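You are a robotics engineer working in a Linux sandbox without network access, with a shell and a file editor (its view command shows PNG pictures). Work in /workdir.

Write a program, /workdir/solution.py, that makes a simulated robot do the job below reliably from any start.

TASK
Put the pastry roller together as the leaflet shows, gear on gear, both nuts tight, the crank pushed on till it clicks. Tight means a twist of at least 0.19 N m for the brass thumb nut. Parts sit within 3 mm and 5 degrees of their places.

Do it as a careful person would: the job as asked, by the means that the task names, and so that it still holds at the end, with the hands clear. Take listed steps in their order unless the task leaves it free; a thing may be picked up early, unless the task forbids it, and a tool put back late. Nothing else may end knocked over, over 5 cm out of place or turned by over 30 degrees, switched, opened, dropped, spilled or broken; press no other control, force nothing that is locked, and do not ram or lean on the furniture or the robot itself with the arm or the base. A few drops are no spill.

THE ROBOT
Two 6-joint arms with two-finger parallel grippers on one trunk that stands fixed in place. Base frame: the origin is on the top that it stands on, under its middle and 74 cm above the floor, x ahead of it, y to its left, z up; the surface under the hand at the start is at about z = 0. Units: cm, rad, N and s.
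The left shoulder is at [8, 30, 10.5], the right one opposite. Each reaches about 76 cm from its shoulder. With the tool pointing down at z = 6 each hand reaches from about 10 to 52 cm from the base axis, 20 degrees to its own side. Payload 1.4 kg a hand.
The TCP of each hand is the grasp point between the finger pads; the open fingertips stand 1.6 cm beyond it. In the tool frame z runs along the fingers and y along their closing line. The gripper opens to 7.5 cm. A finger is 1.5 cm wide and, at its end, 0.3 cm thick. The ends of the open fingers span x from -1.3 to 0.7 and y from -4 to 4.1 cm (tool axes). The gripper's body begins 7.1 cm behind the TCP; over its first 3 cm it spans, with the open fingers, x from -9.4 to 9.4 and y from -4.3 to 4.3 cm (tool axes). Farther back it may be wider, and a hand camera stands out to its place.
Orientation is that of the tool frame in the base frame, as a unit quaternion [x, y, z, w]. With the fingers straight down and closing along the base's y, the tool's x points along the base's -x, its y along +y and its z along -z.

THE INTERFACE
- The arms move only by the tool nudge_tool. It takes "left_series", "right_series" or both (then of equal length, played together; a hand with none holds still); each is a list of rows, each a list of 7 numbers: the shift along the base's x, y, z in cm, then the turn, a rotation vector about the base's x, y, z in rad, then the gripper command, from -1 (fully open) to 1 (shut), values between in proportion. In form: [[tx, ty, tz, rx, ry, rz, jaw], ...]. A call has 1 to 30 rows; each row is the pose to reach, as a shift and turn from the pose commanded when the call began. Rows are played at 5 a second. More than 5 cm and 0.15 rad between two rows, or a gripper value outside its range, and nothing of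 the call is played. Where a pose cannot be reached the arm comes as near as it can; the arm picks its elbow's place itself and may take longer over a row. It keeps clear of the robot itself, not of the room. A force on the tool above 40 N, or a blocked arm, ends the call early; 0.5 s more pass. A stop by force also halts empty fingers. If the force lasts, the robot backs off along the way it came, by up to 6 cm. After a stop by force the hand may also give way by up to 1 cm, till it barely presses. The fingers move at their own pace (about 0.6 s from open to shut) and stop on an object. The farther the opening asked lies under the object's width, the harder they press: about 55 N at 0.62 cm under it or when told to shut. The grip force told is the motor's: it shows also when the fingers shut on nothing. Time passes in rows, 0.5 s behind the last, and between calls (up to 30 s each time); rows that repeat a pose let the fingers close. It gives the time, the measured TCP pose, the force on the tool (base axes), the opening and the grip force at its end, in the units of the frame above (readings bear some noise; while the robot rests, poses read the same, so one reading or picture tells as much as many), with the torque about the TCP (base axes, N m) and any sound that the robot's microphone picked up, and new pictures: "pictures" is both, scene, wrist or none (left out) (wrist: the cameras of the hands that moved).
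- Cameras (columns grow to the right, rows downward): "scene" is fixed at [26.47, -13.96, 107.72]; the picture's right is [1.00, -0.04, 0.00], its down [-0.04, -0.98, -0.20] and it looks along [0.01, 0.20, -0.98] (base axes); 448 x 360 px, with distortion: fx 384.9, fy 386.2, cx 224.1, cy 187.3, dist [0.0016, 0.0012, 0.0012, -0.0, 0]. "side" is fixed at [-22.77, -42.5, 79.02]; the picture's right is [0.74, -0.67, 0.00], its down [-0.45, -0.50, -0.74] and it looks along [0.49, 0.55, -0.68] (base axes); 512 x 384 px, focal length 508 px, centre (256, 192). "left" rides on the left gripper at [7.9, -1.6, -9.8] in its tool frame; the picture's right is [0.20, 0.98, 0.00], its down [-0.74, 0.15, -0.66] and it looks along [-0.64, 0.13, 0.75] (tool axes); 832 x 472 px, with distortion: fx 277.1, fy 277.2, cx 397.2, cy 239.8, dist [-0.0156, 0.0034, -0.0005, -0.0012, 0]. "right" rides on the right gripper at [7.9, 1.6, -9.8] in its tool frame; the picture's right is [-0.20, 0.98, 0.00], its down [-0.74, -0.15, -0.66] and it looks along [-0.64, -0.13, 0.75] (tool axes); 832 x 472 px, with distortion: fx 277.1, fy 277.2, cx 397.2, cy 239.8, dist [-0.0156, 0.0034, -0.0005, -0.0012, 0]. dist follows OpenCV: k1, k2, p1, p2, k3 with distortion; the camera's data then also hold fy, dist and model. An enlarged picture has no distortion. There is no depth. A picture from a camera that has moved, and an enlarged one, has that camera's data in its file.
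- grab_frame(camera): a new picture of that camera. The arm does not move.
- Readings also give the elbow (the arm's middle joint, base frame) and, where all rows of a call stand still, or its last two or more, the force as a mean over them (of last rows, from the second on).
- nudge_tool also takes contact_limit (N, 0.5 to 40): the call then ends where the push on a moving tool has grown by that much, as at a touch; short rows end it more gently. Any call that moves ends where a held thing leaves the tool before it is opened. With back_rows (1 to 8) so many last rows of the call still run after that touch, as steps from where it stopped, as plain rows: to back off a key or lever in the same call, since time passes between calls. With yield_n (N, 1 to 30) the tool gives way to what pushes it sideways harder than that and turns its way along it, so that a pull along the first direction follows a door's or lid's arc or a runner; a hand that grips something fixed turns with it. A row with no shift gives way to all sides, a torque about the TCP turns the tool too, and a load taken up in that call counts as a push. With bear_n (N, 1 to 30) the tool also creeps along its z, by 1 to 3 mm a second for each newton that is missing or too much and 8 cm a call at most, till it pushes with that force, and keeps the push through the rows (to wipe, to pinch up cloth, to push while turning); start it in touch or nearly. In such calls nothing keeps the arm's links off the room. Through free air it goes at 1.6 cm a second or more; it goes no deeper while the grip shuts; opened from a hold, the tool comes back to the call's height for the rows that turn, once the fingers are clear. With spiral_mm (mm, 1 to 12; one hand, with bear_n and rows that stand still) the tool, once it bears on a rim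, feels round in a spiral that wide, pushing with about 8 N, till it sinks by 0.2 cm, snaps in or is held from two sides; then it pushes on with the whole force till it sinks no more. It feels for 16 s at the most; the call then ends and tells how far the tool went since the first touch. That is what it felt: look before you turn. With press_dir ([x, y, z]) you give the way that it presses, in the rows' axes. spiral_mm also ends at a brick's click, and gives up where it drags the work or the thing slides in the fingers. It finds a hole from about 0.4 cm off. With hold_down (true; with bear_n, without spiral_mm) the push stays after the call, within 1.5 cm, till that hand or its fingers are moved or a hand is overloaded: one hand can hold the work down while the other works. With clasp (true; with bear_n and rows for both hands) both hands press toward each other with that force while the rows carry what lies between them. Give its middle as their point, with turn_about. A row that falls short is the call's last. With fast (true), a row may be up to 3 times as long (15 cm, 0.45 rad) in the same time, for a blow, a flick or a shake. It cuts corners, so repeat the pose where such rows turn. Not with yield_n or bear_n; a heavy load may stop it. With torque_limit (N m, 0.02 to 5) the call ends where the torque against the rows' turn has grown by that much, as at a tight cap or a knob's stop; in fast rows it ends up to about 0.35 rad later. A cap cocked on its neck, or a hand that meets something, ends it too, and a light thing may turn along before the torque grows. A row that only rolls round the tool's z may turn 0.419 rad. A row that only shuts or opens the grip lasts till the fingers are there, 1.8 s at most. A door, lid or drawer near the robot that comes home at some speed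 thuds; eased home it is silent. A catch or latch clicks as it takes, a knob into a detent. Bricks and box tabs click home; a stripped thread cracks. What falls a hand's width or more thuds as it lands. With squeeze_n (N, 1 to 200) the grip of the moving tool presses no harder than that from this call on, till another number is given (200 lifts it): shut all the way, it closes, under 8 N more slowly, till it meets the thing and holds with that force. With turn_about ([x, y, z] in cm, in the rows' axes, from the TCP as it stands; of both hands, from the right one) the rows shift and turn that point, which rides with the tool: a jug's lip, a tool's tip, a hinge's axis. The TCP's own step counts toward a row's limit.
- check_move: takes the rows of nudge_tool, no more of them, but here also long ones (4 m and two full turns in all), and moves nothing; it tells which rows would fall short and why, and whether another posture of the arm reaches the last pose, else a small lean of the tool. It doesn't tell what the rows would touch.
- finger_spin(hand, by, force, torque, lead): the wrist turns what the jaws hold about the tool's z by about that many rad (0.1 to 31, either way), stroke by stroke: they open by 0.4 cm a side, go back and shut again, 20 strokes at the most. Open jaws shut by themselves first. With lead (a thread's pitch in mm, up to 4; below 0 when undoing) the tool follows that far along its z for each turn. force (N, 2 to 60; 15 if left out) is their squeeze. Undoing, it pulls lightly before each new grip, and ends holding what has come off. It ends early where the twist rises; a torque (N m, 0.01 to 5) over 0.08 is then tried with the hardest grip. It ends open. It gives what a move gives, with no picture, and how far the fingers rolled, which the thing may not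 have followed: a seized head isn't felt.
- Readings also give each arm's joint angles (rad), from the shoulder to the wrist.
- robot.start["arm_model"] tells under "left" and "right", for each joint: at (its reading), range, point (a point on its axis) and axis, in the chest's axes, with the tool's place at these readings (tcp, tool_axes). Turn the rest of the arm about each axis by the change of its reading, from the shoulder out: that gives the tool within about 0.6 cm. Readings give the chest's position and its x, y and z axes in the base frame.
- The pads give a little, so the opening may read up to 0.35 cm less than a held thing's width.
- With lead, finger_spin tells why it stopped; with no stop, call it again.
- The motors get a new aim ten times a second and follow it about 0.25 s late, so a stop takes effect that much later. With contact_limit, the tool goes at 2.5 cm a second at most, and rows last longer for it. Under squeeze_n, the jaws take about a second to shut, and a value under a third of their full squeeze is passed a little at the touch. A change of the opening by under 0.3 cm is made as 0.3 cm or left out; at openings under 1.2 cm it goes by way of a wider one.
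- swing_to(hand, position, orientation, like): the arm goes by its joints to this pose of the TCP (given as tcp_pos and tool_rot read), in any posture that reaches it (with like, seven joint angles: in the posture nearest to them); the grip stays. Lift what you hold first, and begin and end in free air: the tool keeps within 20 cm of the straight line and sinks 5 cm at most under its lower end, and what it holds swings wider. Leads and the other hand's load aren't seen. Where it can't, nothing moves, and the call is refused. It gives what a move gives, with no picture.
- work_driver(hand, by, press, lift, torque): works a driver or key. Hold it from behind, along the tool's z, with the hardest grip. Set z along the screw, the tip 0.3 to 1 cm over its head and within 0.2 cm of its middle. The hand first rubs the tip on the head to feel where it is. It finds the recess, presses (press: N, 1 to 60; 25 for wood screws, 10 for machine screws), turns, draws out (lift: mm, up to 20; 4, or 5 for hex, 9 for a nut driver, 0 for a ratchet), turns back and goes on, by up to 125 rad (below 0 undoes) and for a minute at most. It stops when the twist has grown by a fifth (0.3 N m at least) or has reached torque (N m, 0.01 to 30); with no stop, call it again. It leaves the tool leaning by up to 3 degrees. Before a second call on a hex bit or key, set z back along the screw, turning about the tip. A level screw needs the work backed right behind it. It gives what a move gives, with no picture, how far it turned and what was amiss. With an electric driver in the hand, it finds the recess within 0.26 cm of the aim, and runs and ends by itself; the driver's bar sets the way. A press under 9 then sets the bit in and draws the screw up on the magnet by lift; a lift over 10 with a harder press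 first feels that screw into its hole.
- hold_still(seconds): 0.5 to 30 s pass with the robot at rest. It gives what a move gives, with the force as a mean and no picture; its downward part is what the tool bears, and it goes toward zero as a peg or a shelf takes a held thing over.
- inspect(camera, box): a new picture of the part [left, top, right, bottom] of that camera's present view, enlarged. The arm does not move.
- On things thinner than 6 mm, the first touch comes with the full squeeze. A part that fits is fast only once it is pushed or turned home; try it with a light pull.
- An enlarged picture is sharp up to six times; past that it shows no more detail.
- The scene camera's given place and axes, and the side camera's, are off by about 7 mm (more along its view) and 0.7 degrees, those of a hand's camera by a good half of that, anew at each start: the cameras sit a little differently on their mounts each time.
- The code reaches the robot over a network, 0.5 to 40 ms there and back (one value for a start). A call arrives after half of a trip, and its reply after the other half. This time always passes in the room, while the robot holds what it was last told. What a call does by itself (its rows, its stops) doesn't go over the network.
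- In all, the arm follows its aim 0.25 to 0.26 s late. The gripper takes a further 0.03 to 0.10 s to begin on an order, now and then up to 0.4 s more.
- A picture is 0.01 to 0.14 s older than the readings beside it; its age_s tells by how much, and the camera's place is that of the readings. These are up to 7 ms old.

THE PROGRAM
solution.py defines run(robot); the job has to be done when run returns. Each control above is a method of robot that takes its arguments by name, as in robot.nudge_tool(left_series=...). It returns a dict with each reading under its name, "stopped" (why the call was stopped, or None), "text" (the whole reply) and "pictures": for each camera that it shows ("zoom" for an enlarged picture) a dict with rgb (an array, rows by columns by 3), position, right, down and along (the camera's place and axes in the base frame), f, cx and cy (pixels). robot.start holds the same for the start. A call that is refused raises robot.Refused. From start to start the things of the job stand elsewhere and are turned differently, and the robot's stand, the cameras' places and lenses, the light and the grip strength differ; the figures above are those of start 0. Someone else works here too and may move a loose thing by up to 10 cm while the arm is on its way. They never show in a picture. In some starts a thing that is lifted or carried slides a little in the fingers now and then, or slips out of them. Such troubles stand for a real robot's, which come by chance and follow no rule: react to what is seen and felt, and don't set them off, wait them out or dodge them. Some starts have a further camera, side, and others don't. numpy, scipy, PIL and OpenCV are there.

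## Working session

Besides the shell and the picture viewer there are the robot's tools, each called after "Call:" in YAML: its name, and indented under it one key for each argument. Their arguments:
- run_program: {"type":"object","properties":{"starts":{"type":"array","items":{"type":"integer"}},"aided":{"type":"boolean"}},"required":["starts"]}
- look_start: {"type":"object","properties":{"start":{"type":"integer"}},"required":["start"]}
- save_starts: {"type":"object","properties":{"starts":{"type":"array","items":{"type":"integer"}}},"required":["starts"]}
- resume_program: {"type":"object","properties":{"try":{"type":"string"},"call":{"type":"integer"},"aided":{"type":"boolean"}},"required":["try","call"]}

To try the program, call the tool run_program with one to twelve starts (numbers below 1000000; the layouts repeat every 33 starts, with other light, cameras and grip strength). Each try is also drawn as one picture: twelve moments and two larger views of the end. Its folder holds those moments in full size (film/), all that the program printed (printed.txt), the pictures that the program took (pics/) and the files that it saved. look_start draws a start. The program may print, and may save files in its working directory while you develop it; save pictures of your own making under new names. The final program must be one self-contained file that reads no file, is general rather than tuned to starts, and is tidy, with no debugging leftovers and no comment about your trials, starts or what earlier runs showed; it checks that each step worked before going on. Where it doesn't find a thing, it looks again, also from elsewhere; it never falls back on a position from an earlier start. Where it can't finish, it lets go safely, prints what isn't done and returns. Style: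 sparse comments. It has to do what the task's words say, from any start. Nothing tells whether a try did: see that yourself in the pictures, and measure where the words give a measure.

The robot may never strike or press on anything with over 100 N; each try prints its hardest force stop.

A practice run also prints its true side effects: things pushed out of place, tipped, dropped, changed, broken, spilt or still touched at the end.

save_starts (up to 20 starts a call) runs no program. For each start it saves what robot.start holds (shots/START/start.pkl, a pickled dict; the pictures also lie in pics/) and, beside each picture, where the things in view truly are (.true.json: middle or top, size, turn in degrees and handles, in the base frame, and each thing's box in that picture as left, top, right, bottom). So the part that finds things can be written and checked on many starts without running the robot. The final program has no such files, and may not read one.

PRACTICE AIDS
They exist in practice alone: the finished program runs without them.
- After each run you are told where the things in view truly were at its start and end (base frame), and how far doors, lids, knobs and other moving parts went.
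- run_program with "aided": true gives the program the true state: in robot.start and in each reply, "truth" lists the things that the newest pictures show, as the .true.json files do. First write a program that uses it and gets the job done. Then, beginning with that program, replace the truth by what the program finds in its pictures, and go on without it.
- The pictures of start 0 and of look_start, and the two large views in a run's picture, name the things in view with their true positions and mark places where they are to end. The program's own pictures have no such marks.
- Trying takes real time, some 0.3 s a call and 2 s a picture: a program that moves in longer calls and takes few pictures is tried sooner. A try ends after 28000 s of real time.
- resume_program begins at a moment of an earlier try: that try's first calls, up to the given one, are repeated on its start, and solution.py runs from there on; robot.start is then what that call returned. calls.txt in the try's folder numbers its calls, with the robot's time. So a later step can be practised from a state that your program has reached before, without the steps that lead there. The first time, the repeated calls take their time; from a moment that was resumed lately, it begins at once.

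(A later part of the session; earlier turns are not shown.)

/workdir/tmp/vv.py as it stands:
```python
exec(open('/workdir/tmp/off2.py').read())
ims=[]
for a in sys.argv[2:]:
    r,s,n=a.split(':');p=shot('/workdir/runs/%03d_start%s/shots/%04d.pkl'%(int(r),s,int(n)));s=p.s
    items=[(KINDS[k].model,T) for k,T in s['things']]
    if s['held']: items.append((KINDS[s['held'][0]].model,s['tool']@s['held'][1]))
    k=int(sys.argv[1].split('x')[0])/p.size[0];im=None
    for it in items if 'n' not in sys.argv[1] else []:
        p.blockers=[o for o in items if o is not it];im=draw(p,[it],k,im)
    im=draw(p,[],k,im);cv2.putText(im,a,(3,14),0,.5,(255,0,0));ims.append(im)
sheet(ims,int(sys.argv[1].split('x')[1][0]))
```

Call:
run_program:
  starts: [160,172]

```text
start 160: the program ran to its end; ended at 2070 s after 820 calls; force stops 0; side effects: none; picture: runs/038_start160/film.png
truly, at the start (base frame, cm): dough roller frame middle [27.5, 10.0, 7.8], turned -139.0 degrees; brass bearing middle [24.0, 43.4, 1.3], turned -90.0 degrees; brass bearing middle [30.8, 43.4, 1.3], turned -90.0 degrees; spacer block middle [24.0, 37.0, 2.3], turned -90.0 degrees; spacer block middle [30.8, 37.0, 2.3], turned -90.0 degrees; pressure block middle [24.0, 30.6, 1.1], turned -90.0 degrees; pressure block middle [30.8, 30.6, 1.1], turned -90.0 degrees; long-axle roller middle [32.5, -20.5, 2.3], turned 179.0 degrees; short-axle roller middle [25.5, -19.3, 2.3], turned -179.0 degrees; feed table middle [39.9, -10.2, 4.0], turned 74.0 degrees; cheek cap middle [41.5, 43.6, 1.0], turned -90.0 degrees; cheek cap middle [41.5, 37.8, 1.0], turned -90.0 degrees; crank middle [42.2, -28.0, 1.5], turned 0.0 degrees; brass thumb nut middle [38.0, 31.0, 1.2], turned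 -90.0 degrees; brass thumb nut middle [44.5, 31.0, 1.2], turned -90.0 degrees; grey tray middle [34.5, 37.0, 0.6], turned -90.0 degrees
truly, at the end (base frame, cm): dough roller frame middle [19.1, 4.2, 7.8], turned 15.0 degrees; brass bearing middle [26.7, 8.4, 7.1], turned -165.0 degrees; brass bearing middle [10.3, 3.9, 7.1], turned -165.0 degrees; spacer block middle [26.8, 8.4, 9.9], turned 15.0 degrees; spacer block middle [10.3, 3.9, 9.9], turned -165.0 degrees; pressure block middle [26.7, 8.4, 12.5], turned -165.0 degrees; pressure block middle [10.3, 3.9, 12.5], turned -165.0 degrees; long-axle roller middle [19.0, 6.4, 7.4], turned -75.0 degrees; short-axle roller middle [17.9, 6.0, 11.2], turned 105.0 degrees; feed table middle [20.1, 0.3, 5.3], turned 15.0 degrees; cheek cap middle [26.7, 8.3, 13.8], turned -165.0 degrees; cheek cap middle [10.3, 4.0, 13.8], turned -165.0 degrees; crank middle [32.2, 9.8, 5.2], turned -75.0 degrees; brass thumb nut middle [9.7, 6.3, 15.1], turned 159.0 degrees; brass thumb nut middle [26.1, 10.8, 15.1], turned -146.0 degrees; yellow t-shirt middle [21.2, -50.0, 2.1], its own corners (two of the hem, then the upper outer ends) [[16.1, -52.3, 0.3], [21.6, -49.4, 0.2], [24.4, -56.2, 0.1], [16.8, -38.5, 0.1]], the middle of its top edge [25.7, -46.5, 0.2], 22% lying open
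Mishap: the right arm did not get through: it is held back.
Mishap: the right arm did not get through: it is held back.
Mishap: the bearing is not where it was.
The pastry roller is put together.

start 172: the program ran to its end; ended at 2894 s after 1130 calls; force stops 0; side effects: none; picture: runs/038_start172/film.png
truly, at the start (base frame, cm): dough roller frame middle [30.1, -17.3, 7.8], turned 153.0 degrees; brass bearing middle [23.5, 13.5, 1.3], turned -92.0 degrees; brass bearing middle [30.3, 13.3, 1.3], turned -92.0 degrees; spacer block middle [23.3, 7.1, 2.3], turned -92.0 degrees; spacer block middle [30.1, 6.9, 2.3], turned -92.0 degrees; pressure block middle [23.1, 0.7, 1.1], turned -92.0 degrees; pressure block middle [29.9, 0.5, 1.1], turned -92.0 degrees; long-axle roller middle [29.0, -48.7, 2.3], turned 175.0 degrees; short-axle roller middle [22.2, -46.9, 2.3], turned 174.0 degrees; feed table middle [40.0, -44.2, 4.2], turned -95.0 degrees; cheek cap middle [41.0, 13.2, 1.0], turned -92.0 degrees; cheek cap middle [40.8, 7.4, 1.0], turned -92.0 degrees; crank middle [38.0, -57.1, 1.5], turned -5.0 degrees; brass thumb nut middle [37.1, 0.7, 1.2], turned -92.0 degrees; brass thumb nut middle [43.6, 0.5, 1.2], turned -92.0 degrees; roller leaflet middle [60.1, -23.9, 13.3], turned -90.0 degrees
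truly, at the end (base frame, cm): dough roller frame middle [34.1, -18.1, 7.8], turned 121.0 degrees; brass bearing middle [36.9, -26.5, 7.1], turned 121.0 degrees; brass bearing middle [28.0, -12.0, 7.1], turned 121.0 degrees; spacer block middle [36.9, -26.5, 9.9], turned -59.0 degrees; spacer block middle [28.0, -11.9, 9.9], turned -59.0 degrees; pressure block middle [28.0, -12.0, 12.5], turned -59.0 degrees; pressure block middle [36.9, -26.5, 12.5], turned -58.0 degrees; long-axle roller middle [32.1, -18.7, 7.4], turned -148.0 degrees; short-axle roller middle [32.7, -19.8, 11.2], turned 31.0 degrees; feed table middle [37.5, -16.1, 5.3], turned -59.0 degrees; cheek cap middle [28.0, -12.0, 13.8], turned -58.0 degrees; cheek cap middle [36.9, -26.5, 13.8], turned 122.0 degrees; crank middle [24.9, -7.2, 5.2], turned -148.0 degrees; brass thumb nut middle [25.8, -13.2, 15.1], turned -48.0 degrees; brass thumb nut middle [34.7, -27.7, 15.1], turned 163.0 degrees; cream tray middle [31.0, -48.9, 0.6], turned -95.0 degrees
Mishap: the feed table is not in its place.
Mishap: the hand did not get down to the bearing.
Mishap: the bearing is not in its place.
Mishap: the long roller is not in its place.
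Mishap: the right arm did not get through: it is held back.
Mishap: the spacer is not in its place.
Mishap: the short roller is not in its place.
Mishap: the hand did not get down to the pressure block.
Mishap: the hand did not get down to the pressure block.
Mishap: the pressure block is not in its place.
Mishap: the cap is not in its place.
The pastry roller is put together.
```

```bash
cd /workdir; grep -E "PRINT|FORCED|gripped|FETCH|SEAT|laid|  ! " runs/038_start172/log.txt | cut -c1-170 | head -130; echo; grep -vE "learn|note|found|see_frame|confirm" runs/038_start160/log.txt | cut -c1-200 | head -70
```

```text
[120 366s 393] saved SEAT 0
[120 366s 393] FETCH feed table right [ 0.17 -0.    7.28] [-0.17  0.   -0.98] [0. 0. 0.] False
[126 385s 409] gripped 4.17 [-0.06 -0.04 -0.13]
[142 417s 457] FORCED -0.030056786954456793
[145 426s 464] FORCED -0.1262560698377535
[150 440s 478] FORCED -0.13576782216697314
[153 451s 487] FORCED -0.020196251021900258
[158 467s 503] FORCED -0.14015364481925197
[160 473s 510] FORCED -0.14723871859341497
[166 494s 529] gripped 4.17 [ 0.01 -0.01 -0.11]
[167 496s 532] PRINT Mishap: the feed table is not in its place.
[176 525s 576] laid [-0.01 -0.02  0.18]
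[188 559s 612] FETCH feed table right [-0.17  0.    7.28] [ 0.17  0.   -0.98] [  0.   0. 180.] False
[194 580s 629] gripped 4.17 [0.05 0.15 0.24]
[211 622s 694] saved SEAT 1
[211 622s 694] FETCH bearing right [-0.   -0.63  2.1 ] [ 0.  0. -1.] [  0.   0. 180.] False
[217 643s 711] PRINT Mishap: the hand did not get down to the bearing.
[236 708s 767] FETCH bearing right [-0.   -0.63  2.1 ] [ 0.  0. -1.] [  0.   0. 180.] False
[244 736s 789] gripped 2.64 [0.01 0.11 0.19]
[261 774s 836] FORCED 0.039927185884685024
[264 784s 844] FORCED 0.10354830037091212
[269 801s 858] FORCED -0.03542812838390219
[272 810s 865] FORCED 0.012048366799436216
[277 826s 879] FORCED 0.041287945976111295
[280 834s 886] FORCED -0.025163319659181838
[287 860s 907] gripped 1.56 [-0.13 -0.04 -0.18]
[289 865s 911] PRINT Mishap: the bearing is not in its place.
[295 876s 922] saved SEAT 2
[295 876s 922] FETCH bearing right [-0.   -0.63  2.1 ] [ 0.  0. -1.] [  0.   0. 180.] False
[300 891s 937] gripped 2.65 [-0.06  0.02 -0.13]
[317 929s 993] saved SEAT 3
[317 929s 993] FETCH long roller right [-2.8  0.   0.6] [ 0.  0. -1.] [-10.   0.   0.] False
[321 942s 1005] gripped 3.54 [ 0.01 -0.01  0.19]
[340 986s 1062] FORCED -0.04341812074899032
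[342 992s 1067] FORCED 0.0050523478697606095
[345 1004s 1082]   ! nudge_tool stopped in row 4 (right hand): the held thing left the tool; the commanded pose is now the measured one []
[346 1004s 1083] FORCED -0.06465556632247971
[349 1012s 1090] FORCED 0.061823555030038335
[353 1027s 1108]   ! nudge_tool stopped in row 4 (right hand): the held thing left the tool; the commanded pose is now the measured one []
[354 1027s 1109] FORCED 0.04545051306403458
[357 1037s 1119] FORCED 0.02830157423317292
[361 1054s 1140]   ! nudge_tool stopped in row 4 (right hand): the held thing left the tool; the commanded pose is now the measured one []
[364 1065s 1149] gripped 3.52 [ 0.04 -0.04  0.04]
[365 1068s 1153] PRINT Mishap: the long roller is not in its place.
[374 1093s 1184] laid [0.13 0.05 0.25]
[380 1110s 1199] PRINT Mishap: the right arm did not get through: it is held back.
[393 1145s 1239] FETCH long roller right [-2.8  0.   0.6] [ 0.  0. -1.] [-10.   0.   0.] False
[399 1169s 1257] gripped 3.5 [-0.02 -0.03  0.09]
[417 1205s 1312] saved SEAT 4
[417 1205s 1312] FETCH spacer right [0.   0.37 3.28] [-0.   -0.17 -0.98] [0. 0. 0.] False
[422 1220s 1325] gripped 2.64 [-0.04  0.    0.07]
[438 1251s 1370] FORCED 0.1025971278092328
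[441 1259s 1377] FORCED 0.1938381465985195
[446 1275s 1395] FORCED 0.034361829602811866
[449 1284s 1402] FORCED 0.1669250633938688
[454 1302s 1421] FORCED 0.14186181427642097
[456 1308s 1427] FORCED 0.02516545752392574
[462 1332s 1451] gripped 2.62 [-0.09 -0.01  0.03]
[463 1336s 1456] PRINT Mishap: the spacer is not in its place.
[473 1366s 1500] laid [0.11 0.13 0.2 ]
[483 1395s 1531] FETCH spacer right [0.   0.37 3.28] [-0.   -0.17 -0.98] [0. 0. 0.] False
[488 1410s 1544] gripped 2.64 [-0.05 -0.    0.01]
[505 1444s 1596] saved SEAT 5
[505 1444s 1596] FETCH spacer right [0.   0.37 3.28] [-0.   -0.17 -0.98] [0. 0. 0.] False
[511 1460s 1610] gripped 2.64 [ 0.02  0.02 -0.08]
[528 1494s 1661] saved SEAT 6
[528 1494s 1661] FETCH short roller right [-0.   0.   0.6] [ 0.  0. -1.] [-10.   0.   0.] False
[532 1506s 1672] gripped 3.54 [-0.04 -0.03  0.03]
[548 1542s 1717] FORCED 0.026096463457342622
[551 1549s 1724] FORCED 0.02816736189425839
[555 1563s 1743]   ! nudge_tool stopped in row 5 (right hand): the held thing left the tool; the commanded pose is now the measured one []
[556 1563s 1744] FORCED -0.14402066835713168
[558 1570s 1751] FORCED -0.02058624647072449
[562 1583s 1774] FORCED 0.021723508819555093
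[564 1589s 1780] FORCED 0.002813954196773105
[570 1612s 1815] gripped 3.54 [-0.1  -0.09 -0.09]
[571 1614s 1819] PRINT Mishap: the short roller is not in its place.
[580 1644s 1857] laid [ 0.32 -0.03  0.48]
[592 1682s 1900] FETCH short roller right [-0.   0.   0.6] [ 0.  0. -1.] [-10.   0.   0.] False
[599 1709s 1922] gripped 3.5 [0.29 0.08 0.44]
[631 1783s 2045] saved SEAT 7
[631 1783s 2045] FETCH pressure block right [0.   0.1  2.25] [-0. -0. -1.] [0. 0. 0.] False
[636 1801s 2059] PRINT Mishap: the hand did not get down to the pressure block.
[649 1839s 2099] FETCH pressure block right [0.   0.1  2.25] [-0. -0. -1.] [0. 0. 0.] False
[654 1854s 2118] PRINT Mishap: the hand did not get down to the pressure block.
[672 1914s 2167] FETCH pressure block right [0.   0.1  2.25] [-0. -0. -1.] [0. 0. 0.] False
[678 1936s 2184] gripped 2.58 [-0.07  0.07  0.13]
[692 1960s 2219] FORCED 0.24841082542730142
[694 1966s 2224] FORCED 0.16208069945622405
[698 1978s 2233] FORCED 0.16503062409559988
[700 1983s 2239] FORCED 0.26251196002271193
[704 1995s 2249] FORCED 0.3624592791111283
[707 2003s 2256] FORCED 0.13237253189228326
[714 2026s 2275] gripped 0.0 [-0.1  -0.    0.19]
[716 2030s 2278] PRINT Mishap: the pressure block is not in its place.
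[722 2040s 2290] saved SEAT 8
[722 2040s 2290] FETCH pressure block right [0.   0.1  2.25] [-0. -0. -1.] [0. 0. 0.] False
[727 2052s 2301] gripped 2.58 [-0.02  0.05  0.09]
[743 2083s 2344] saved SEAT 9
[743 2083s 2344] FETCH cap right [0.   0.44 1.89] [-0.   -0.34 -0.94] [0. 0. 0.] False
[747 2092s 2353] gripped 1.72 [-0.01 -0.07  0.05]
[762 2121s 2397] FORCED 0.1650781995775592
[765 2129s 2405] FORCED -0.04928417314997979
[770 2145s 2430] FORCED 0.20375640348980895
[773 2155s 2439] FORCED 0.1656169645670751
[778 2173s 2466] FORCED 0.20922901302878572
[781 2182s 2474] FORCED 0.03928102893887697
[788 2207s 2507] gripped 1.7 [-0.07 -0.06 -0.15]
[789 2210s 2512] PRINT Mishap: the cap is not in its place.
[798 2236s 2548] laid [ 0.07 -0.01  0.46]
[812 2281s 2589] FETCH cap right [-0.   -0.44  1.89] [ 0.    0.34 -0.94] [  0.   0. 180.] False
[821 2313s 2614] gripped 1.72 [0.11 0.12 0.1 ]
[837 2347s 2661] saved SEAT 10
[837 2347s 2663] FETCH cap left [0.   0.27 1.93] [-0.   -0.17 -0.98] [0. 0. 0.] (array([41.12,  8.42]), np.float64(137.7104578763139))
[842 2363s 2677] gripped 1.72 [0.06 0.03 0.02]
[847 2376s 2694] laid [ 0.07 -0.14  0.18]
[849 2379s 2696] FETCH cap right [0.   0.44 1.89] [-0.   -0.34 -0.94] [0. 0. 0.] False
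[856 2401s 2719] gripped 1.7 [ 0.07 -0.03  0.17]
[871 2431s 2761] saved SEAT 11
[871 2431s 2761] FETCH nut right [-0.12 -0.21  1.87] [ 0.12  0.21 -0.97] [  0.   0. 180.] False
[876 2443s 2774] gripped 2.48 [ 0.05 -0.01  0.08]
[979 2606s 3175] saved SEAT 12
[979 2606s 3176] FETCH nut right [-0.21  0.12  1.87] [ 0.21 -0.12 -0.97] [  0.   0. -45.] False
[984 2623s 3192] gripped 2.48 [0.02 0.06 0.11]
[1087 2788s 3596] saved SEAT 13
[1087 2788s 3598] FETCH crank right [4.53 4.4  0.98] [ 0.17  0.   -0.98] [-15.   0.   0.] (array([28.48,  6.92]), np.float64(64.60398979936463))
[1093 2807s 3615] gripped 2.07 [0.07 0.11 0.07]
[1099 2826s 3639] laid [0.06 0.21 0.21]
[1101 2829s 3642] FETCH crank left [5.04 4.4  0.94] [-0.34  0.   -0.94] [0. 0. 0.] False
[1107 2849s 3659] gripped 2.09 [ 0.03  0.05 -0.09]

[51 163s 164] trays [(array([34.09, 37.04]), np.float64(1.33)), (array([34.09, 37.05]), np.float64(1.33)), (array([34.09, 37.04]), np.float64(1.31)), (array([ 34.11, -17.53]), np.float64(1.01)), (arra
[55 178s 177] tray (array([34.09, 37.04,  0.46]), np.float64(1.33))
[55 178s 196] trays [(array([ 33.93, -20.52]), np.float64(1.26)), (array([ 33.99, -20.52]), np.float64(1.25)), (array([ 33.98, -19.9 ]), np.float64(1.21)), (array([ 33.69, -20.31]), np.float64(0.93)),
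[63 223s 229] tray (array([ 33.93, -20.52,   0.26]), np.float64(1.26))
[68 254s 265] rollers [0.01 0.45]
[72 264s 337] rollers [0.15 0.93]
[72 264s 337] survey [6, 6] [27.59 10.03] -138.7
[72 264s 337] saved survey
[72 264s 339] route [6, 6, 6, 2, 2, 2, 2, 2, 2, 2, 2, 2, 2, 6, 6, 6, 6, 6, 6, 6, 6, 2, 2, 2, 2, 2, 2, 2] [25.81  7.46] 29.309278886970798
[73 269s 343] frame grip right 4 3 [8.6 2.  9.6] [ 1. -0. -0.]
[78 284s 356] down [-0.02 -0.04  0.08]
[88 299s 377] frame [29.68  7.46] -121.20041848079225
[88 299s 379] route [1, 2, 2, 2, 2, 2, 2, 2, 2, 2, 2, 2, 6, 6, 6, 6, 2, 2, 2, 2, 2, 2, 2, 1] [18.98  4.22] 10.799581519207775
[89 306s 384] frame grip left 13 12 [-8.34  2.    9.57] [-0.97  0.    0.26]
[95 326s 400] down [ 0.13 -0.07  0.29]
[127 375s 475] frame [19.36  9.26] -52.59422309160794
[127 375s 475] route [6, 6, 6, 6, 4, 2, 2, 2, 2, 2, 2, 2, 1, 1] [19.07  3.23] 13.40577690839208
[128 381s 480] frame grip left 6 5 [8.4 2.  9.6] [-1.  0. -0.]
[134 399s 495] down [ 0.08 -0.22 -0.02]
[156 433s 548] frame [23.31 11.29] -28.087560133924324
[156 433s 548] route [2, 2, 2, 2, 2, 2, 1, 1, 2] [18.42  3.27] 13.912439866075688
[157 438s 551] frame grip right 10 9 [-8.34  2.    9.57] [-0.97  0.    0.26]
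[167 476s 591] down [0.27 0.31 5.  ]
[169 480s 597] frame [23.4  11.21] -28.17910667504934
[169 480s 597] route [2, 2, 2, 2, 2, 2, 1, 1, 2] [18.5  3.2] 13.820893324950669
[170 487s 602] frame grip right 10 9 [-8.34  2.    9.57] [-0.97  0.    0.26]
[180 525s 643] down [0.51 2.03 5.4 ]
[182 529s 649] frame [23.38 11.22] -28.182645815827748
[182 529s 649] route [2, 2, 2, 2, 2, 2, 1, 1, 2] [18.48  3.21] 13.817354184172267
[183 536s 654] frame grip right 10 9 [-8.34  2.    9.57] [-0.97  0.    0.26]
[185 546s 661] PRINT Mishap: the right arm did not get through: it is held back.
[186 546s 662]    ALL 
[186 546s 662] saved mishap
[192 566s 678] survey [6, 6] [23.4  11.39] -27.9
[192 566s 678] saved survey
[192 566s 678] route [2, 2, 2, 2, 2, 2, 2, 1, 1] [18.62  2.94] 14.092621688098502
[193 572s 683] frame grip right 10 9 [-8.34  2.    9.57] [-0.97  0.    0.26]
[203 611s 718] down [-0.05  0.43  5.06]
[205 615s 723] frame [23.45 11.21] -28.106687118797037
[205 615s 724] route [2, 2, 2, 2, 2, 2, 1, 1, 2] [18.55  3.2 ] 13.89331288120297
[206 622s 728] frame grip right 10 9 [-8.34  2.    9.57] [-0.97  0.    0.26]
[216 660s 765] down [0.94 1.89 5.42]
[218 665s 770] frame [23.22 11.32] -27.901877897926543
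[218 665s 771] route [2, 2, 2, 2, 2, 2, 2, 1, 1] [18.44  2.87] 14.098122102073463
[219 672s 776] frame grip right 10 9 [-8.34  2.    9.57] [-0.97  0.    0.26]
[221 681s 783] PRINT Mishap: the right arm did not get through: it is held back.
[222 681s 783]    ALL 
[222 681s 783] saved mishap
[228 700s 799] survey [6, 6] [23.31 11.27] -28.1
[228 700s 799] saved survey
[228 700s 799] route [2, 2, 2, 2, 2, 2, 1, 1, 2] [18.42  3.25] 13.910320654092065
[229 706s 803] frame grip right 10 9 [-8.34  2.    9.57] [-0.97  0.    0.26]
[239 744s 835] down [-0.07  0.12  0.6 ]
[266 784s 892] frame [19.3   4.26] 14.704781862920434
[266 784s 892] saved SEAT 0
[266 784s 892] FETCH feed table right [-2.84  0.    7.24] [ 0.34  0.   -0.94] [0. 0. 0.] False
[270 795s 902] gripped 4.18 [-0.05 -0.02  0.13]
[271 795s 902] see_held 0.15 0.56 [0.03 0.09 0.05 0.26 0.16 0.79] 125
[271 795s 903] see_held 0.6 0.52 [0.03 0.12 0.06 0.22 0.34 0.29] 108
[271 795s 903] see_held 0.6 0.36 [-0.52  0.22  0.58  1.31  5.26  1.3 ] 90
[272 797s 906] lowest [1.69 1.69 1.69 1.69 1.69 1.69 1.69 1.69 1.69 1.69] 0.5400258934909618
[276 807s 922] see_held 0.09666666666666666 0.63 [ 0.13 -0.02 -0.05 -0.11 -0.18 -0.03] 155
[276 807s 923] lowest [1.6 1.6 1.6 1.6 1.6 1.6 1.6 1.6 1.6 1.6] 0.541451118309009
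[278 812s 929] see_held 0.043333333333333335 0.61 [ 0.01 -0.01 -0.01 -0.06  0.02 -0.03] 150
[281 822s 943] before [-0.04 -0.05  1.37]
[282 824s 945] after [-0.11  0.02  0.31] [0.9, 0.8, 1.0]
[282 824s 945] lowest [1.59 1.59 1.59 1.59 1.59 1.59 1.59 1.59 1.59 1.59] 0.5423428430412968
[282 824s 945] seated 0.0
[283 825s 947] after [-0.07 -0.02 -0.03] [0.2, 2.2, 0.9]
[286 827s 950] gauge feed table 0.66 [ 0.02  0.1  -0.06  0.71 -0.11 -0.02] [-0.05  0.    0.01]
```

View /workdir/runs/038_start160/film.png

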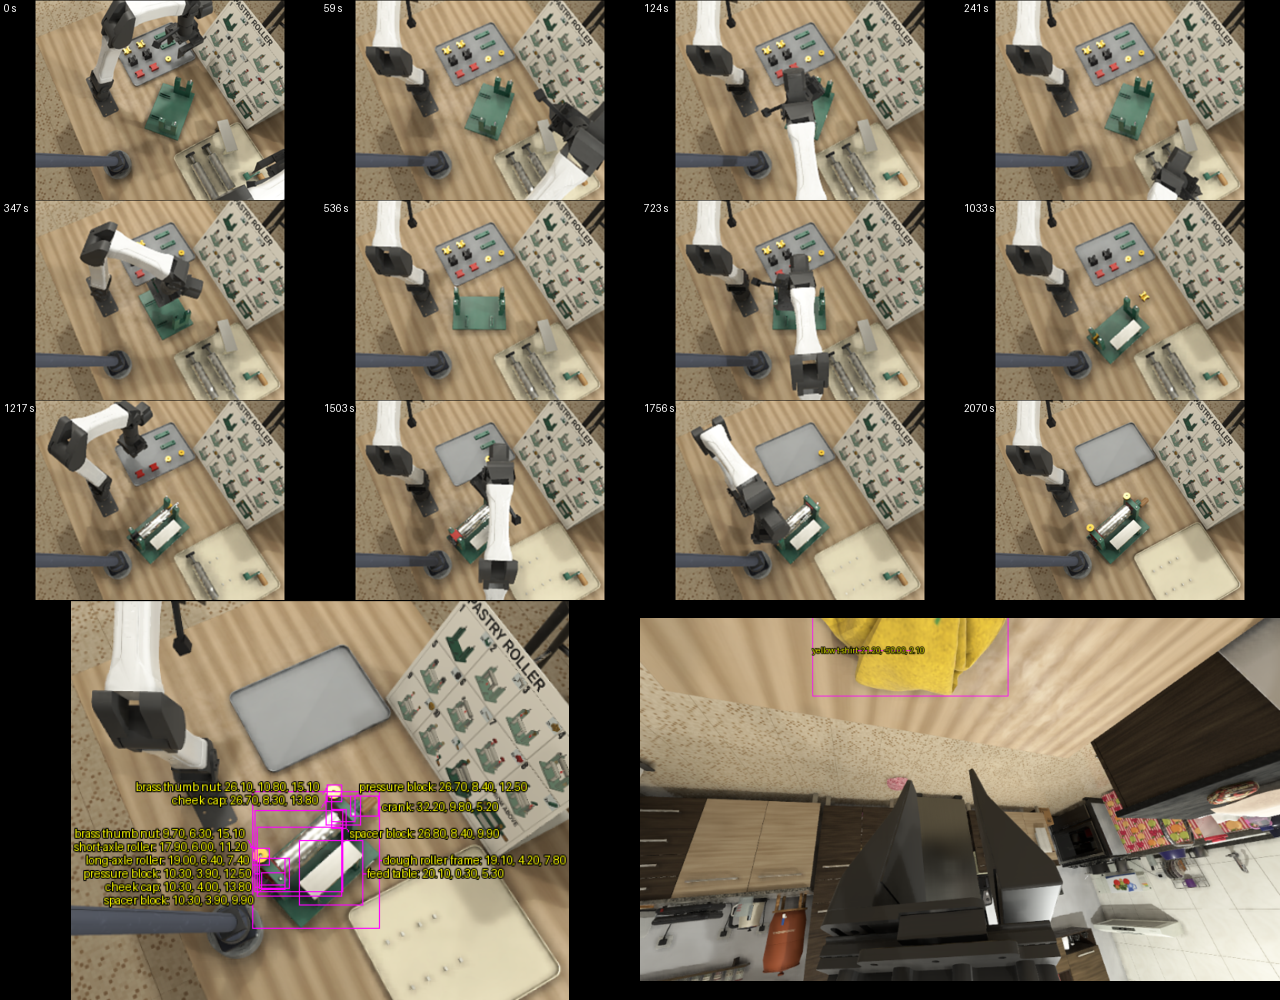

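```bash
cd /workdir && cat src/7_frame.py; awk -F'[][ ]' '$2>=156 && $2<=186' runs/038_start160/log.txt | cut -c1-200; echo; awk -F'[][ ]' '($2>=211 && $2<=217)||($2>=631 && $2<=636)||($2>=649 && $2<=654)||($2>=672 && $2<=678)||($2>=376 && $2<=381)' runs/038_start172/log.txt | cut -c1-200
```

```text
# -------------------------------------------------------- moving the frame
# Lifted a little by one cheek, the frame turns on its far edge or slides lengthwise, like a wheelbarrow.

RIM = np.array([p for p in itertools.product(np.linspace(-10.5, 10.5, 8), np.linspace(-7, 7, 6), [0])
                if abs(p[0]) > 10 or abs(p[1]) > 6])
STUDS = np.array([(-CHEEK, STUD, 0), (CHEEK, STUD, 0)])
MOVES = [(side, shift(-10.5 * side, 0, 0) @ flat(way, 0, angle * DEG) @ shift(10.5 * side, 0, 0))
         for side in (-1, 1) for way, angle in ((2, 0), (-2, 0), (0, 6), (0, -6))]
CHEEK_GRIPS = grips((0, 180), (0.1, 8.6), (-15, 0, 15))


def handy(cell, T, slack):
    """Whether the frame stands where one arm reaches well over both studs, with room for the crank."""
    crank = apply(T, np.array([(17, SLOT, 0)]))[0]
    return not askew(T) and norm(crank) > 18 - slack and crank[0] < 38 + slack and any(
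        np.abs(norm(apply(T, STUDS)[:, :2] - arm.stand[:2, 3]) - 26.5).max() < slack for arm in cell.arms)


def frame_route(cell):
    """The moves, as (number, pose after it), that bring the frame to a handy place."""
    spots = grid((-10, 80), (-90, 90), 0.5)
    spots = np.c_[spots, np.full(len(spots), 0.3)]
    room = np.min([model.distance(apply(inv(T), spots)) for model, T in cell.things([cell.frame])
                   + [(ARM_LINKS[0], arm.stand) for arm in cell.arms]], 0).reshape(180, 360)
    stands = np.array([arm.stand[:2, 3] for arm in cell.arms])

    def gap(T):
        return room[tuple(np.round(2 * apply(T, RIM)[:, :2] + (20, 180)).astype(int).T)].min()

    least, tie = min(gap(cell.frame.pose) - 0.3, 1), itertools.count()
    queue, seen = [(0, next(tie), [(-9, levelled(cell.frame.pose))])], set()
    while queue:
        cost, _, route = heapq.heappop(queue)
        last, T = route[-1]
        key = last // 4, round(T[0, 3] / 1.5), round(T[1, 3] / 1.5), round(heading(T) / (6 * DEG))
        if key in seen:
            continue
        seen.add(key)
        if len(route) > 1 and handy(cell, T, 3) and gap(T) > 1.5:
            return route[1:]
        for number, (side, move) in enumerate(MOVES):
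            cheek = apply(np.array([T, T @ move]), np.array([(side * CHEEK, SLOT, 0)]))[..., :2]
            if np.all(np.abs(norm(cheek - stands) - 28) < 12, 0).any() and (free := gap(T @ move)) > least:
                price = 1 + 2 * (number != last) + 8 * (number // 4 != last // 4) + 4 * max(0, 2.8 - free) ** 2
                heapq.heappush(queue, (cost + price, next(tie), route + [(number, T @ move)]))
    raise Failed('there is no room to move the frame')


def walk_frame(cell, arm, route):
    """Follows a route with the frame in the hand, adding as much force as its friction turns out to need."""
    grip, extra = inv(cell.frame.pose) @ arm.tool, np.zeros(6)
    height, width = FEET + grip[2, 3], arm.opening

    def pull(T, force):
        nonlocal extra
        q = arm.nearest(T)
        before, extra = extra, arm.yielding(q, T[:3, 3], force)
        arm.play(np.linspace(arm.goal, q, 6)[1:], np.linspace(before, extra, 6)[1:], lead=False)
        0 and say('walk', force, -arm.miss(), rotvec(T[:3, :3] @ arm.tool[:3, :3].T) / DEG, arm.reading['force'], arm.opening)
        return -arm.miss() * [1, 1, 0]

    pull(shift(0, 0, 0.6) @ arm.tool, 12 * Z)
    for (number, T), (previous, _) in zip(route, [(None, None)] + route):
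        target = shift(0, 0, 0.6) @ T @ grip
        if number != previous:
            force = 12 * Z + (7 if number % 4 < 2 else 2) * unit((target - arm.tool)[:3, 3] * [1, 1, 0])
        for _ in range(6):
            miss = pull(target, force)
            force = force + 1.3 * miss
            if norm(miss) < 1 or abs(arm.opening - width) > 0.12:
                break
        if norm(miss) > 1.5 or abs(arm.opening - width) > 0.12:
            break
    for _ in range(2):
        pull(shift(0, 0, height - arm.tool[2, 3]) @ arm.tool, 0 * Z)
    yaw = wrap(heading(arm.tool[:, 1:]) - heading(grip[:, 1:]))
    cell.place_frame(flat(*(arm.tool[:3, 3] - rot(yaw * Z) @ grip[:3, 3])[:2], yaw, FEET))


def move_frame(cell):
    for _ in range(16):
        if handy(cell, cell.frame.pose, 5):
            return
        route = frame_route(cell)
        say('route', [n for n, _ in route], route[-1][1][:2, 3], heading(route[-1][1]) / DEG)
        side = MOVES[route[0][0]][0]
        route = list(itertools.takewhile(lambda step: MOVES[step[0]][0] == side, route))
        poses, choices = np.array([cell.frame.pose] + [T for _, T in route]), []
        for arm in cell.arms:
            arm.park()
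        for arm, grip in itertools.product(cell.arms, shift(side * CHEEK, SLOT, 0) @ CHEEK_GRIPS):
            q = arm.joints_for(poses @ grip)
            count = np.argmin(np.r_[(arm.leeway(q) > 0.1) & (arm.gaps(q, 7.5, [cell.frame]) > 1), False])
            if count > 1 and arm.gaps(q[:1], 7.5)[0] > 0.15:
                choices.append((count + np.minimum(arm.leeway(q[:count]), 0.3).min() - 0.4 * norm(grip[:2, 2]),
                                count, arm, grip))
        if not choices:
            raise Failed('no hand can take hold of the frame')
        _, count, arm, grip = max(choices, key=lambda choice: choice[0])
        say('frame grip', arm.side, count, len(route), grip[:3, 3], grip[:3, 0])
        arm.width = 7.5
        arm.travel(arm.nearest(shift(0, 0, 8.5) @ cell.frame.pose @ grip), settle=True)
        if not cell.see_frame([arm.look(cell.frame.points, 2)]):
            cell.find_frame()
            continue
        arm.reach(shift(0, 0, 5.3) @ cell.frame.pose @ grip, 0.1)
        arm.line(cell.frame.pose @ grip)
        say('down', arm.miss())
        if norm(arm.miss()) < 0.8:
            arm.jaws(0)
            walk_frame(cell, arm, route[:count - 1])
            arm.jaws(7.5)
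        arm.line(shift(0, 0, 8.5) @ arm.tool, 1.5)
        if not cell.see_frame([arm.look(cell.frame.points, 2)]):
            cell.find_frame()
        say('frame', cell.frame.pose[:2, 3], heading(cell.frame.pose) / DEG)
    raise Failed('the frame could not be brought within reach')
[156 433s 548] see_frame [np.float64(0.65)] [ 0.08 -0.22 -0.02 -0.05  0.    0.04]
[156 433s 548] frame [23.31 11.29] -28.087560133924324
[156 433s 548] route [2, 2, 2, 2, 2, 2, 1, 1, 2] [18.42  3.27] 13.912439866075688
[157 438s 551] frame grip right 10 9 [-8.34  2.    9.57] [-0.97  0.    0.26]
[160 447s 560] see_frame [np.float64(0.59)] [ 0.09 -0.05 -0.02 -0.22  0.11  0.06]
[162 457s 569]     learn [ 0.11 -0.31  0.61] [  4.06  13.4    3.42 -13.65   1.27   1.43] [-0.94  2.79 -1.32 -0.48  0.02 -3.17]
[164 465s 579]     learn [ 0.07 -0.27  0.58] [ 3.78 13.62  0.51 -9.25 -1.22  2.38] [  2.31  13.51   1.42 -11.39   1.03  -2.02]
[166 473s 588]     learn [ 0.06 -0.25  0.55] [  3.34  11.11   3.95 -12.06  -0.83   2.28] [  4.2   20.32   1.68 -16.02   0.43  -0.83]
[167 476s 591] down [0.27 0.31 5.  ]
[169 480s 597] see_frame [np.float64(0.63)] [ 0.03  0.02  0.03  0.05 -0.24 -0.15]
[169 480s 597] frame [23.4  11.21] -28.17910667504934
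[169 480s 597] route [2, 2, 2, 2, 2, 2, 1, 1, 2] [18.5  3.2] 13.820893324950669
[170 487s 602] frame grip right 10 9 [-8.34  2.    9.57] [-0.97  0.    0.26]
[173 496s 611] see_frame [np.float64(0.62)] [-0.15 -0.05 -0.09 -0.26  0.09  0.19]
[175 506s 623]     learn [0.51 1.72 0.94] [ -0.13  -4.77  15.81  65.49  -5.98 -11.91] [  5.54  24.77   3.26 -20.84   0.09   0.08]
[177 514s 632]     learn [0.37 1.57 1.04] [ -0.56   4.3    4.58  68.13  -9.17 -15.73] [ 5.43 20.95 15.91 31.55 -4.69 -9.45]
[179 522s 640]     learn [0.33 1.56 1.05] [ -0.44   6.34   0.45  71.88 -11.85 -14.52] [  5.15  23.1   18.2   40.    -9.28 -17.32]
[180 525s 643] down [0.51 2.03 5.4 ]
[182 529s 649] see_frame [np.float64(0.63)] [ 0.12  0.05 -0.04 -0.25  0.22 -0.19]
[182 529s 649] frame [23.38 11.22] -28.182645815827748
[182 529s 649] route [2, 2, 2, 2, 2, 2, 1, 1, 2] [18.48  3.21] 13.817354184172267
[183 536s 654] frame grip right 10 9 [-8.34  2.    9.57] [-0.97  0.    0.26]
[185 546s 661] PRINT Mishap: the right arm did not get through: it is held back.
[186 546s 662]    ALL 
[186 546s 662] saved mishap

[211 622s 694] gauge feed table 0.55 [ 0.11  0.07 -0.09  0.94 -0.45  0.05] [ 0.08 -0.03 -0.  ]
[211 622s 694] saved SEAT 1
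[211 622s 694] FETCH bearing right [-0.   -0.63  2.1 ] [ 0.  0. -1.] [  0.   0. 180.] False
[214 632s 702] confirm bearing 0.71 0.63 [-0.09  0.07 -0.04  0.    0.    0.  ]
[215 636s 706]     learn [0.21 0.12 0.49] [  1.1  -55.49 116.45 -96.49   6.64 -15.76] [0. 0. 0. 0. 0. 0.]
[216 640s 708]     learn [0.11 0.32 0.92] [  1.45 -13.05  59.52 -46.51  -0.9    0.22] [  0.88 -40.    40.   -40.     5.31 -12.61]
[217 643s 711]     learn [0.04 0.41 1.12] [ -2.14 -14.02  68.71 -53.76   3.27  -1.13] [  1.61 -40.    40.   -40.     4.86 -12.5 ]
[217 643s 711] PRINT Mishap: the hand did not get down to the bearing.
[380 1110s 1199] PRINT Mishap: the right arm did not get through: it is held back.
[381 1110s 1199]    ALL 
[381 1110s 1199] saved mishap
[631 1783s 2045] gauge short roller 0.63 [-0.07 -0.11 -0.14 -0.   -0.57 -0.11] [ 0.08  0.03 -0.1 ]
[631 1783s 2045] saved SEAT 7
[631 1783s 2045] FETCH pressure block right [0.   0.1  2.25] [-0. -0. -1.] [0. 0. 0.] False
[633 1789s 2051] confirm pressure block 0.61 0.64 [-0.11  0.26  0.07  0.    0.   -0.01]
[634 1794s 2054]     learn [ 0.47 -0.03  1.08] [ 10.   -28.65  82.59 -87.94   4.1    9.45] [0. 0. 0. 0. 0. 0.]
[635 1797s 2057]     learn [ 0.02 -0.07  0.4 ] [  1.54 -19.38  41.57 -49.35   0.58   0.86] [  8.   -22.92  40.   -40.     3.28   7.56]
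[636 1801s 2059]     learn [-0.02 -0.02  0.72] [  1.88 -10.7   42.52 -52.13  -3.74   5.01] [  8.77 -32.61  40.   -40.     3.57   7.99]
[636 1801s 2059] PRINT Mishap: the hand did not get down to the pressure block.
[649 1839s 2098] found pressure block [(array([23.23,  0.43,  1.13]), array([0., 0., 1.]), 1.45), (array([22.23,  0.52,  2.03]), array([ 0.,  1., -0.]), 0.82), (array([22.2 ,  0.52,  2.12]), array([-0
[649 1839s 2099] FETCH pressure block right [0.   0.1  2.25] [-0. -0. -1.] [0. 0. 0.] False
[651 1843s 2103] confirm pressure block 0.67 0.6 [ 0.1   0.06  0.09 -0.   -0.    0.  ]
[652 1848s 2108]     learn [-0.7  -1.12  0.74] [  2.75   3.93  17.79 -75.83  -5.41   8.27] [0. 0. 0. 0. 0. 0.]
[653 1851s 2113]     learn [-0.64 -0.8   0.68] [  3.66   8.47  10.11 -56.24 -13.07   4.77] [  2.2    3.14  14.23 -40.    -4.33   6.61]
[654 1854s 2118]     learn [-0.68 -0.56  0.62] [  2.12  10.91   4.08 -42.36 -19.13   0.87] [  4.03   7.38  19.29 -40.   -10.86   9.  ]
[654 1854s 2118] PRINT Mishap: the hand did not get down to the pressure block.
[672 1914s 2167] found pressure block [(array([23.07,  0.95,  1.16]), array([0., 0., 1.]), 1.42), (array([23.07,  0.95,  1.16]), array([0., 0., 1.]), 1.42), (array([23.07,  0.95,  1.16]), array([0., 0
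[672 1914s 2167] FETCH pressure block right [0.   0.1  2.25] [-0. -0. -1.] [0. 0. 0.] False
[675 1926s 2177] confirm pressure block 0.73 0.68 [-0.07  0.26  0.04  0.    0.01  0.01]
[676 1931s 2180]     learn [0.06 0.07 0.43] [-0.65 14.02 -2.53  2.19  1.44  2.06] [0. 0. 0. 0. 0. 0.]
[677 1934s 2183]     learn [-0.09  0.09  0.13] [-2.26  5.86 -3.43  2.98 -2.01  0.26] [-0.52 11.22 -2.02  1.75  1.15  1.65]
[678 1936s 2184] gripped 2.58 [-0.07  0.07  0.13]
```

```bash
cd /workdir && ls runs/038_start172/film; OMP_NUM_THREADS=1 python tmp/vv.py 620x3 38:172:214 38:172:633 38:172:651 38:172:675 38:160:160 38:160:173 38:160:169 38:160:182; grep learn runs/038_start172/log.txt | awk -F'[][]' '{print $2, "|", $6}' | awk '{if ($7>25||$7<-25||$8>25||$8<-25) print}' | head -50
```

```text
00_0s.png
01_61s.png
02_169s.png
03_307s.png
04_593s.png
05_865s.png
06_1169s.png
07_1409s.png
08_1801s.png
09_2138s.png
10_2723s.png
11_2894s.png
174 519s 568 |  28.76 -36.7   46.36 -41.37 -25.87  13.9 
191 573s 623 |  16.75 -35.58  50.8  -47.97 -19.01  10.77
215 636s 706 |   1.1  -55.49 116.45 -96.49   6.64 -15.76
216 640s 708 |   1.45 -13.05  59.52 -46.51  -0.9    0.22
217 643s 711 |  -2.14 -14.02  68.71 -53.76   3.27  -1.13
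578 1638s 1850 |  18.33 -61.29  66.19 -45.34  -6.07  21.26
596 1701s 1915 |  24.42 -51.77  57.65 -50.37 -11.12  26.1 
634 1794s 2054 |  10.   -28.65  82.59 -87.94   4.1    9.45
635 1797s 2057 |   1.54 -19.38  41.57 -49.35   0.58   0.86
636 1801s 2059 |   1.88 -10.7   42.52 -52.13  -3.74   5.01
652 1848s 2108 |   2.75   3.93  17.79 -75.83  -5.41   8.27
653 1851s 2113 |   3.66   8.47  10.11 -56.24 -13.07   4.77
654 1854s 2118 |   2.12  10.91   4.08 -42.36 -19.13   0.87
796 2232s 2541 |  -3.9   -9.08  31.16 -26.36  12.43  -4.34
1097 2821s 3632 |   0.19  16.33 -25.41  22.56   9.86  -3.09
```

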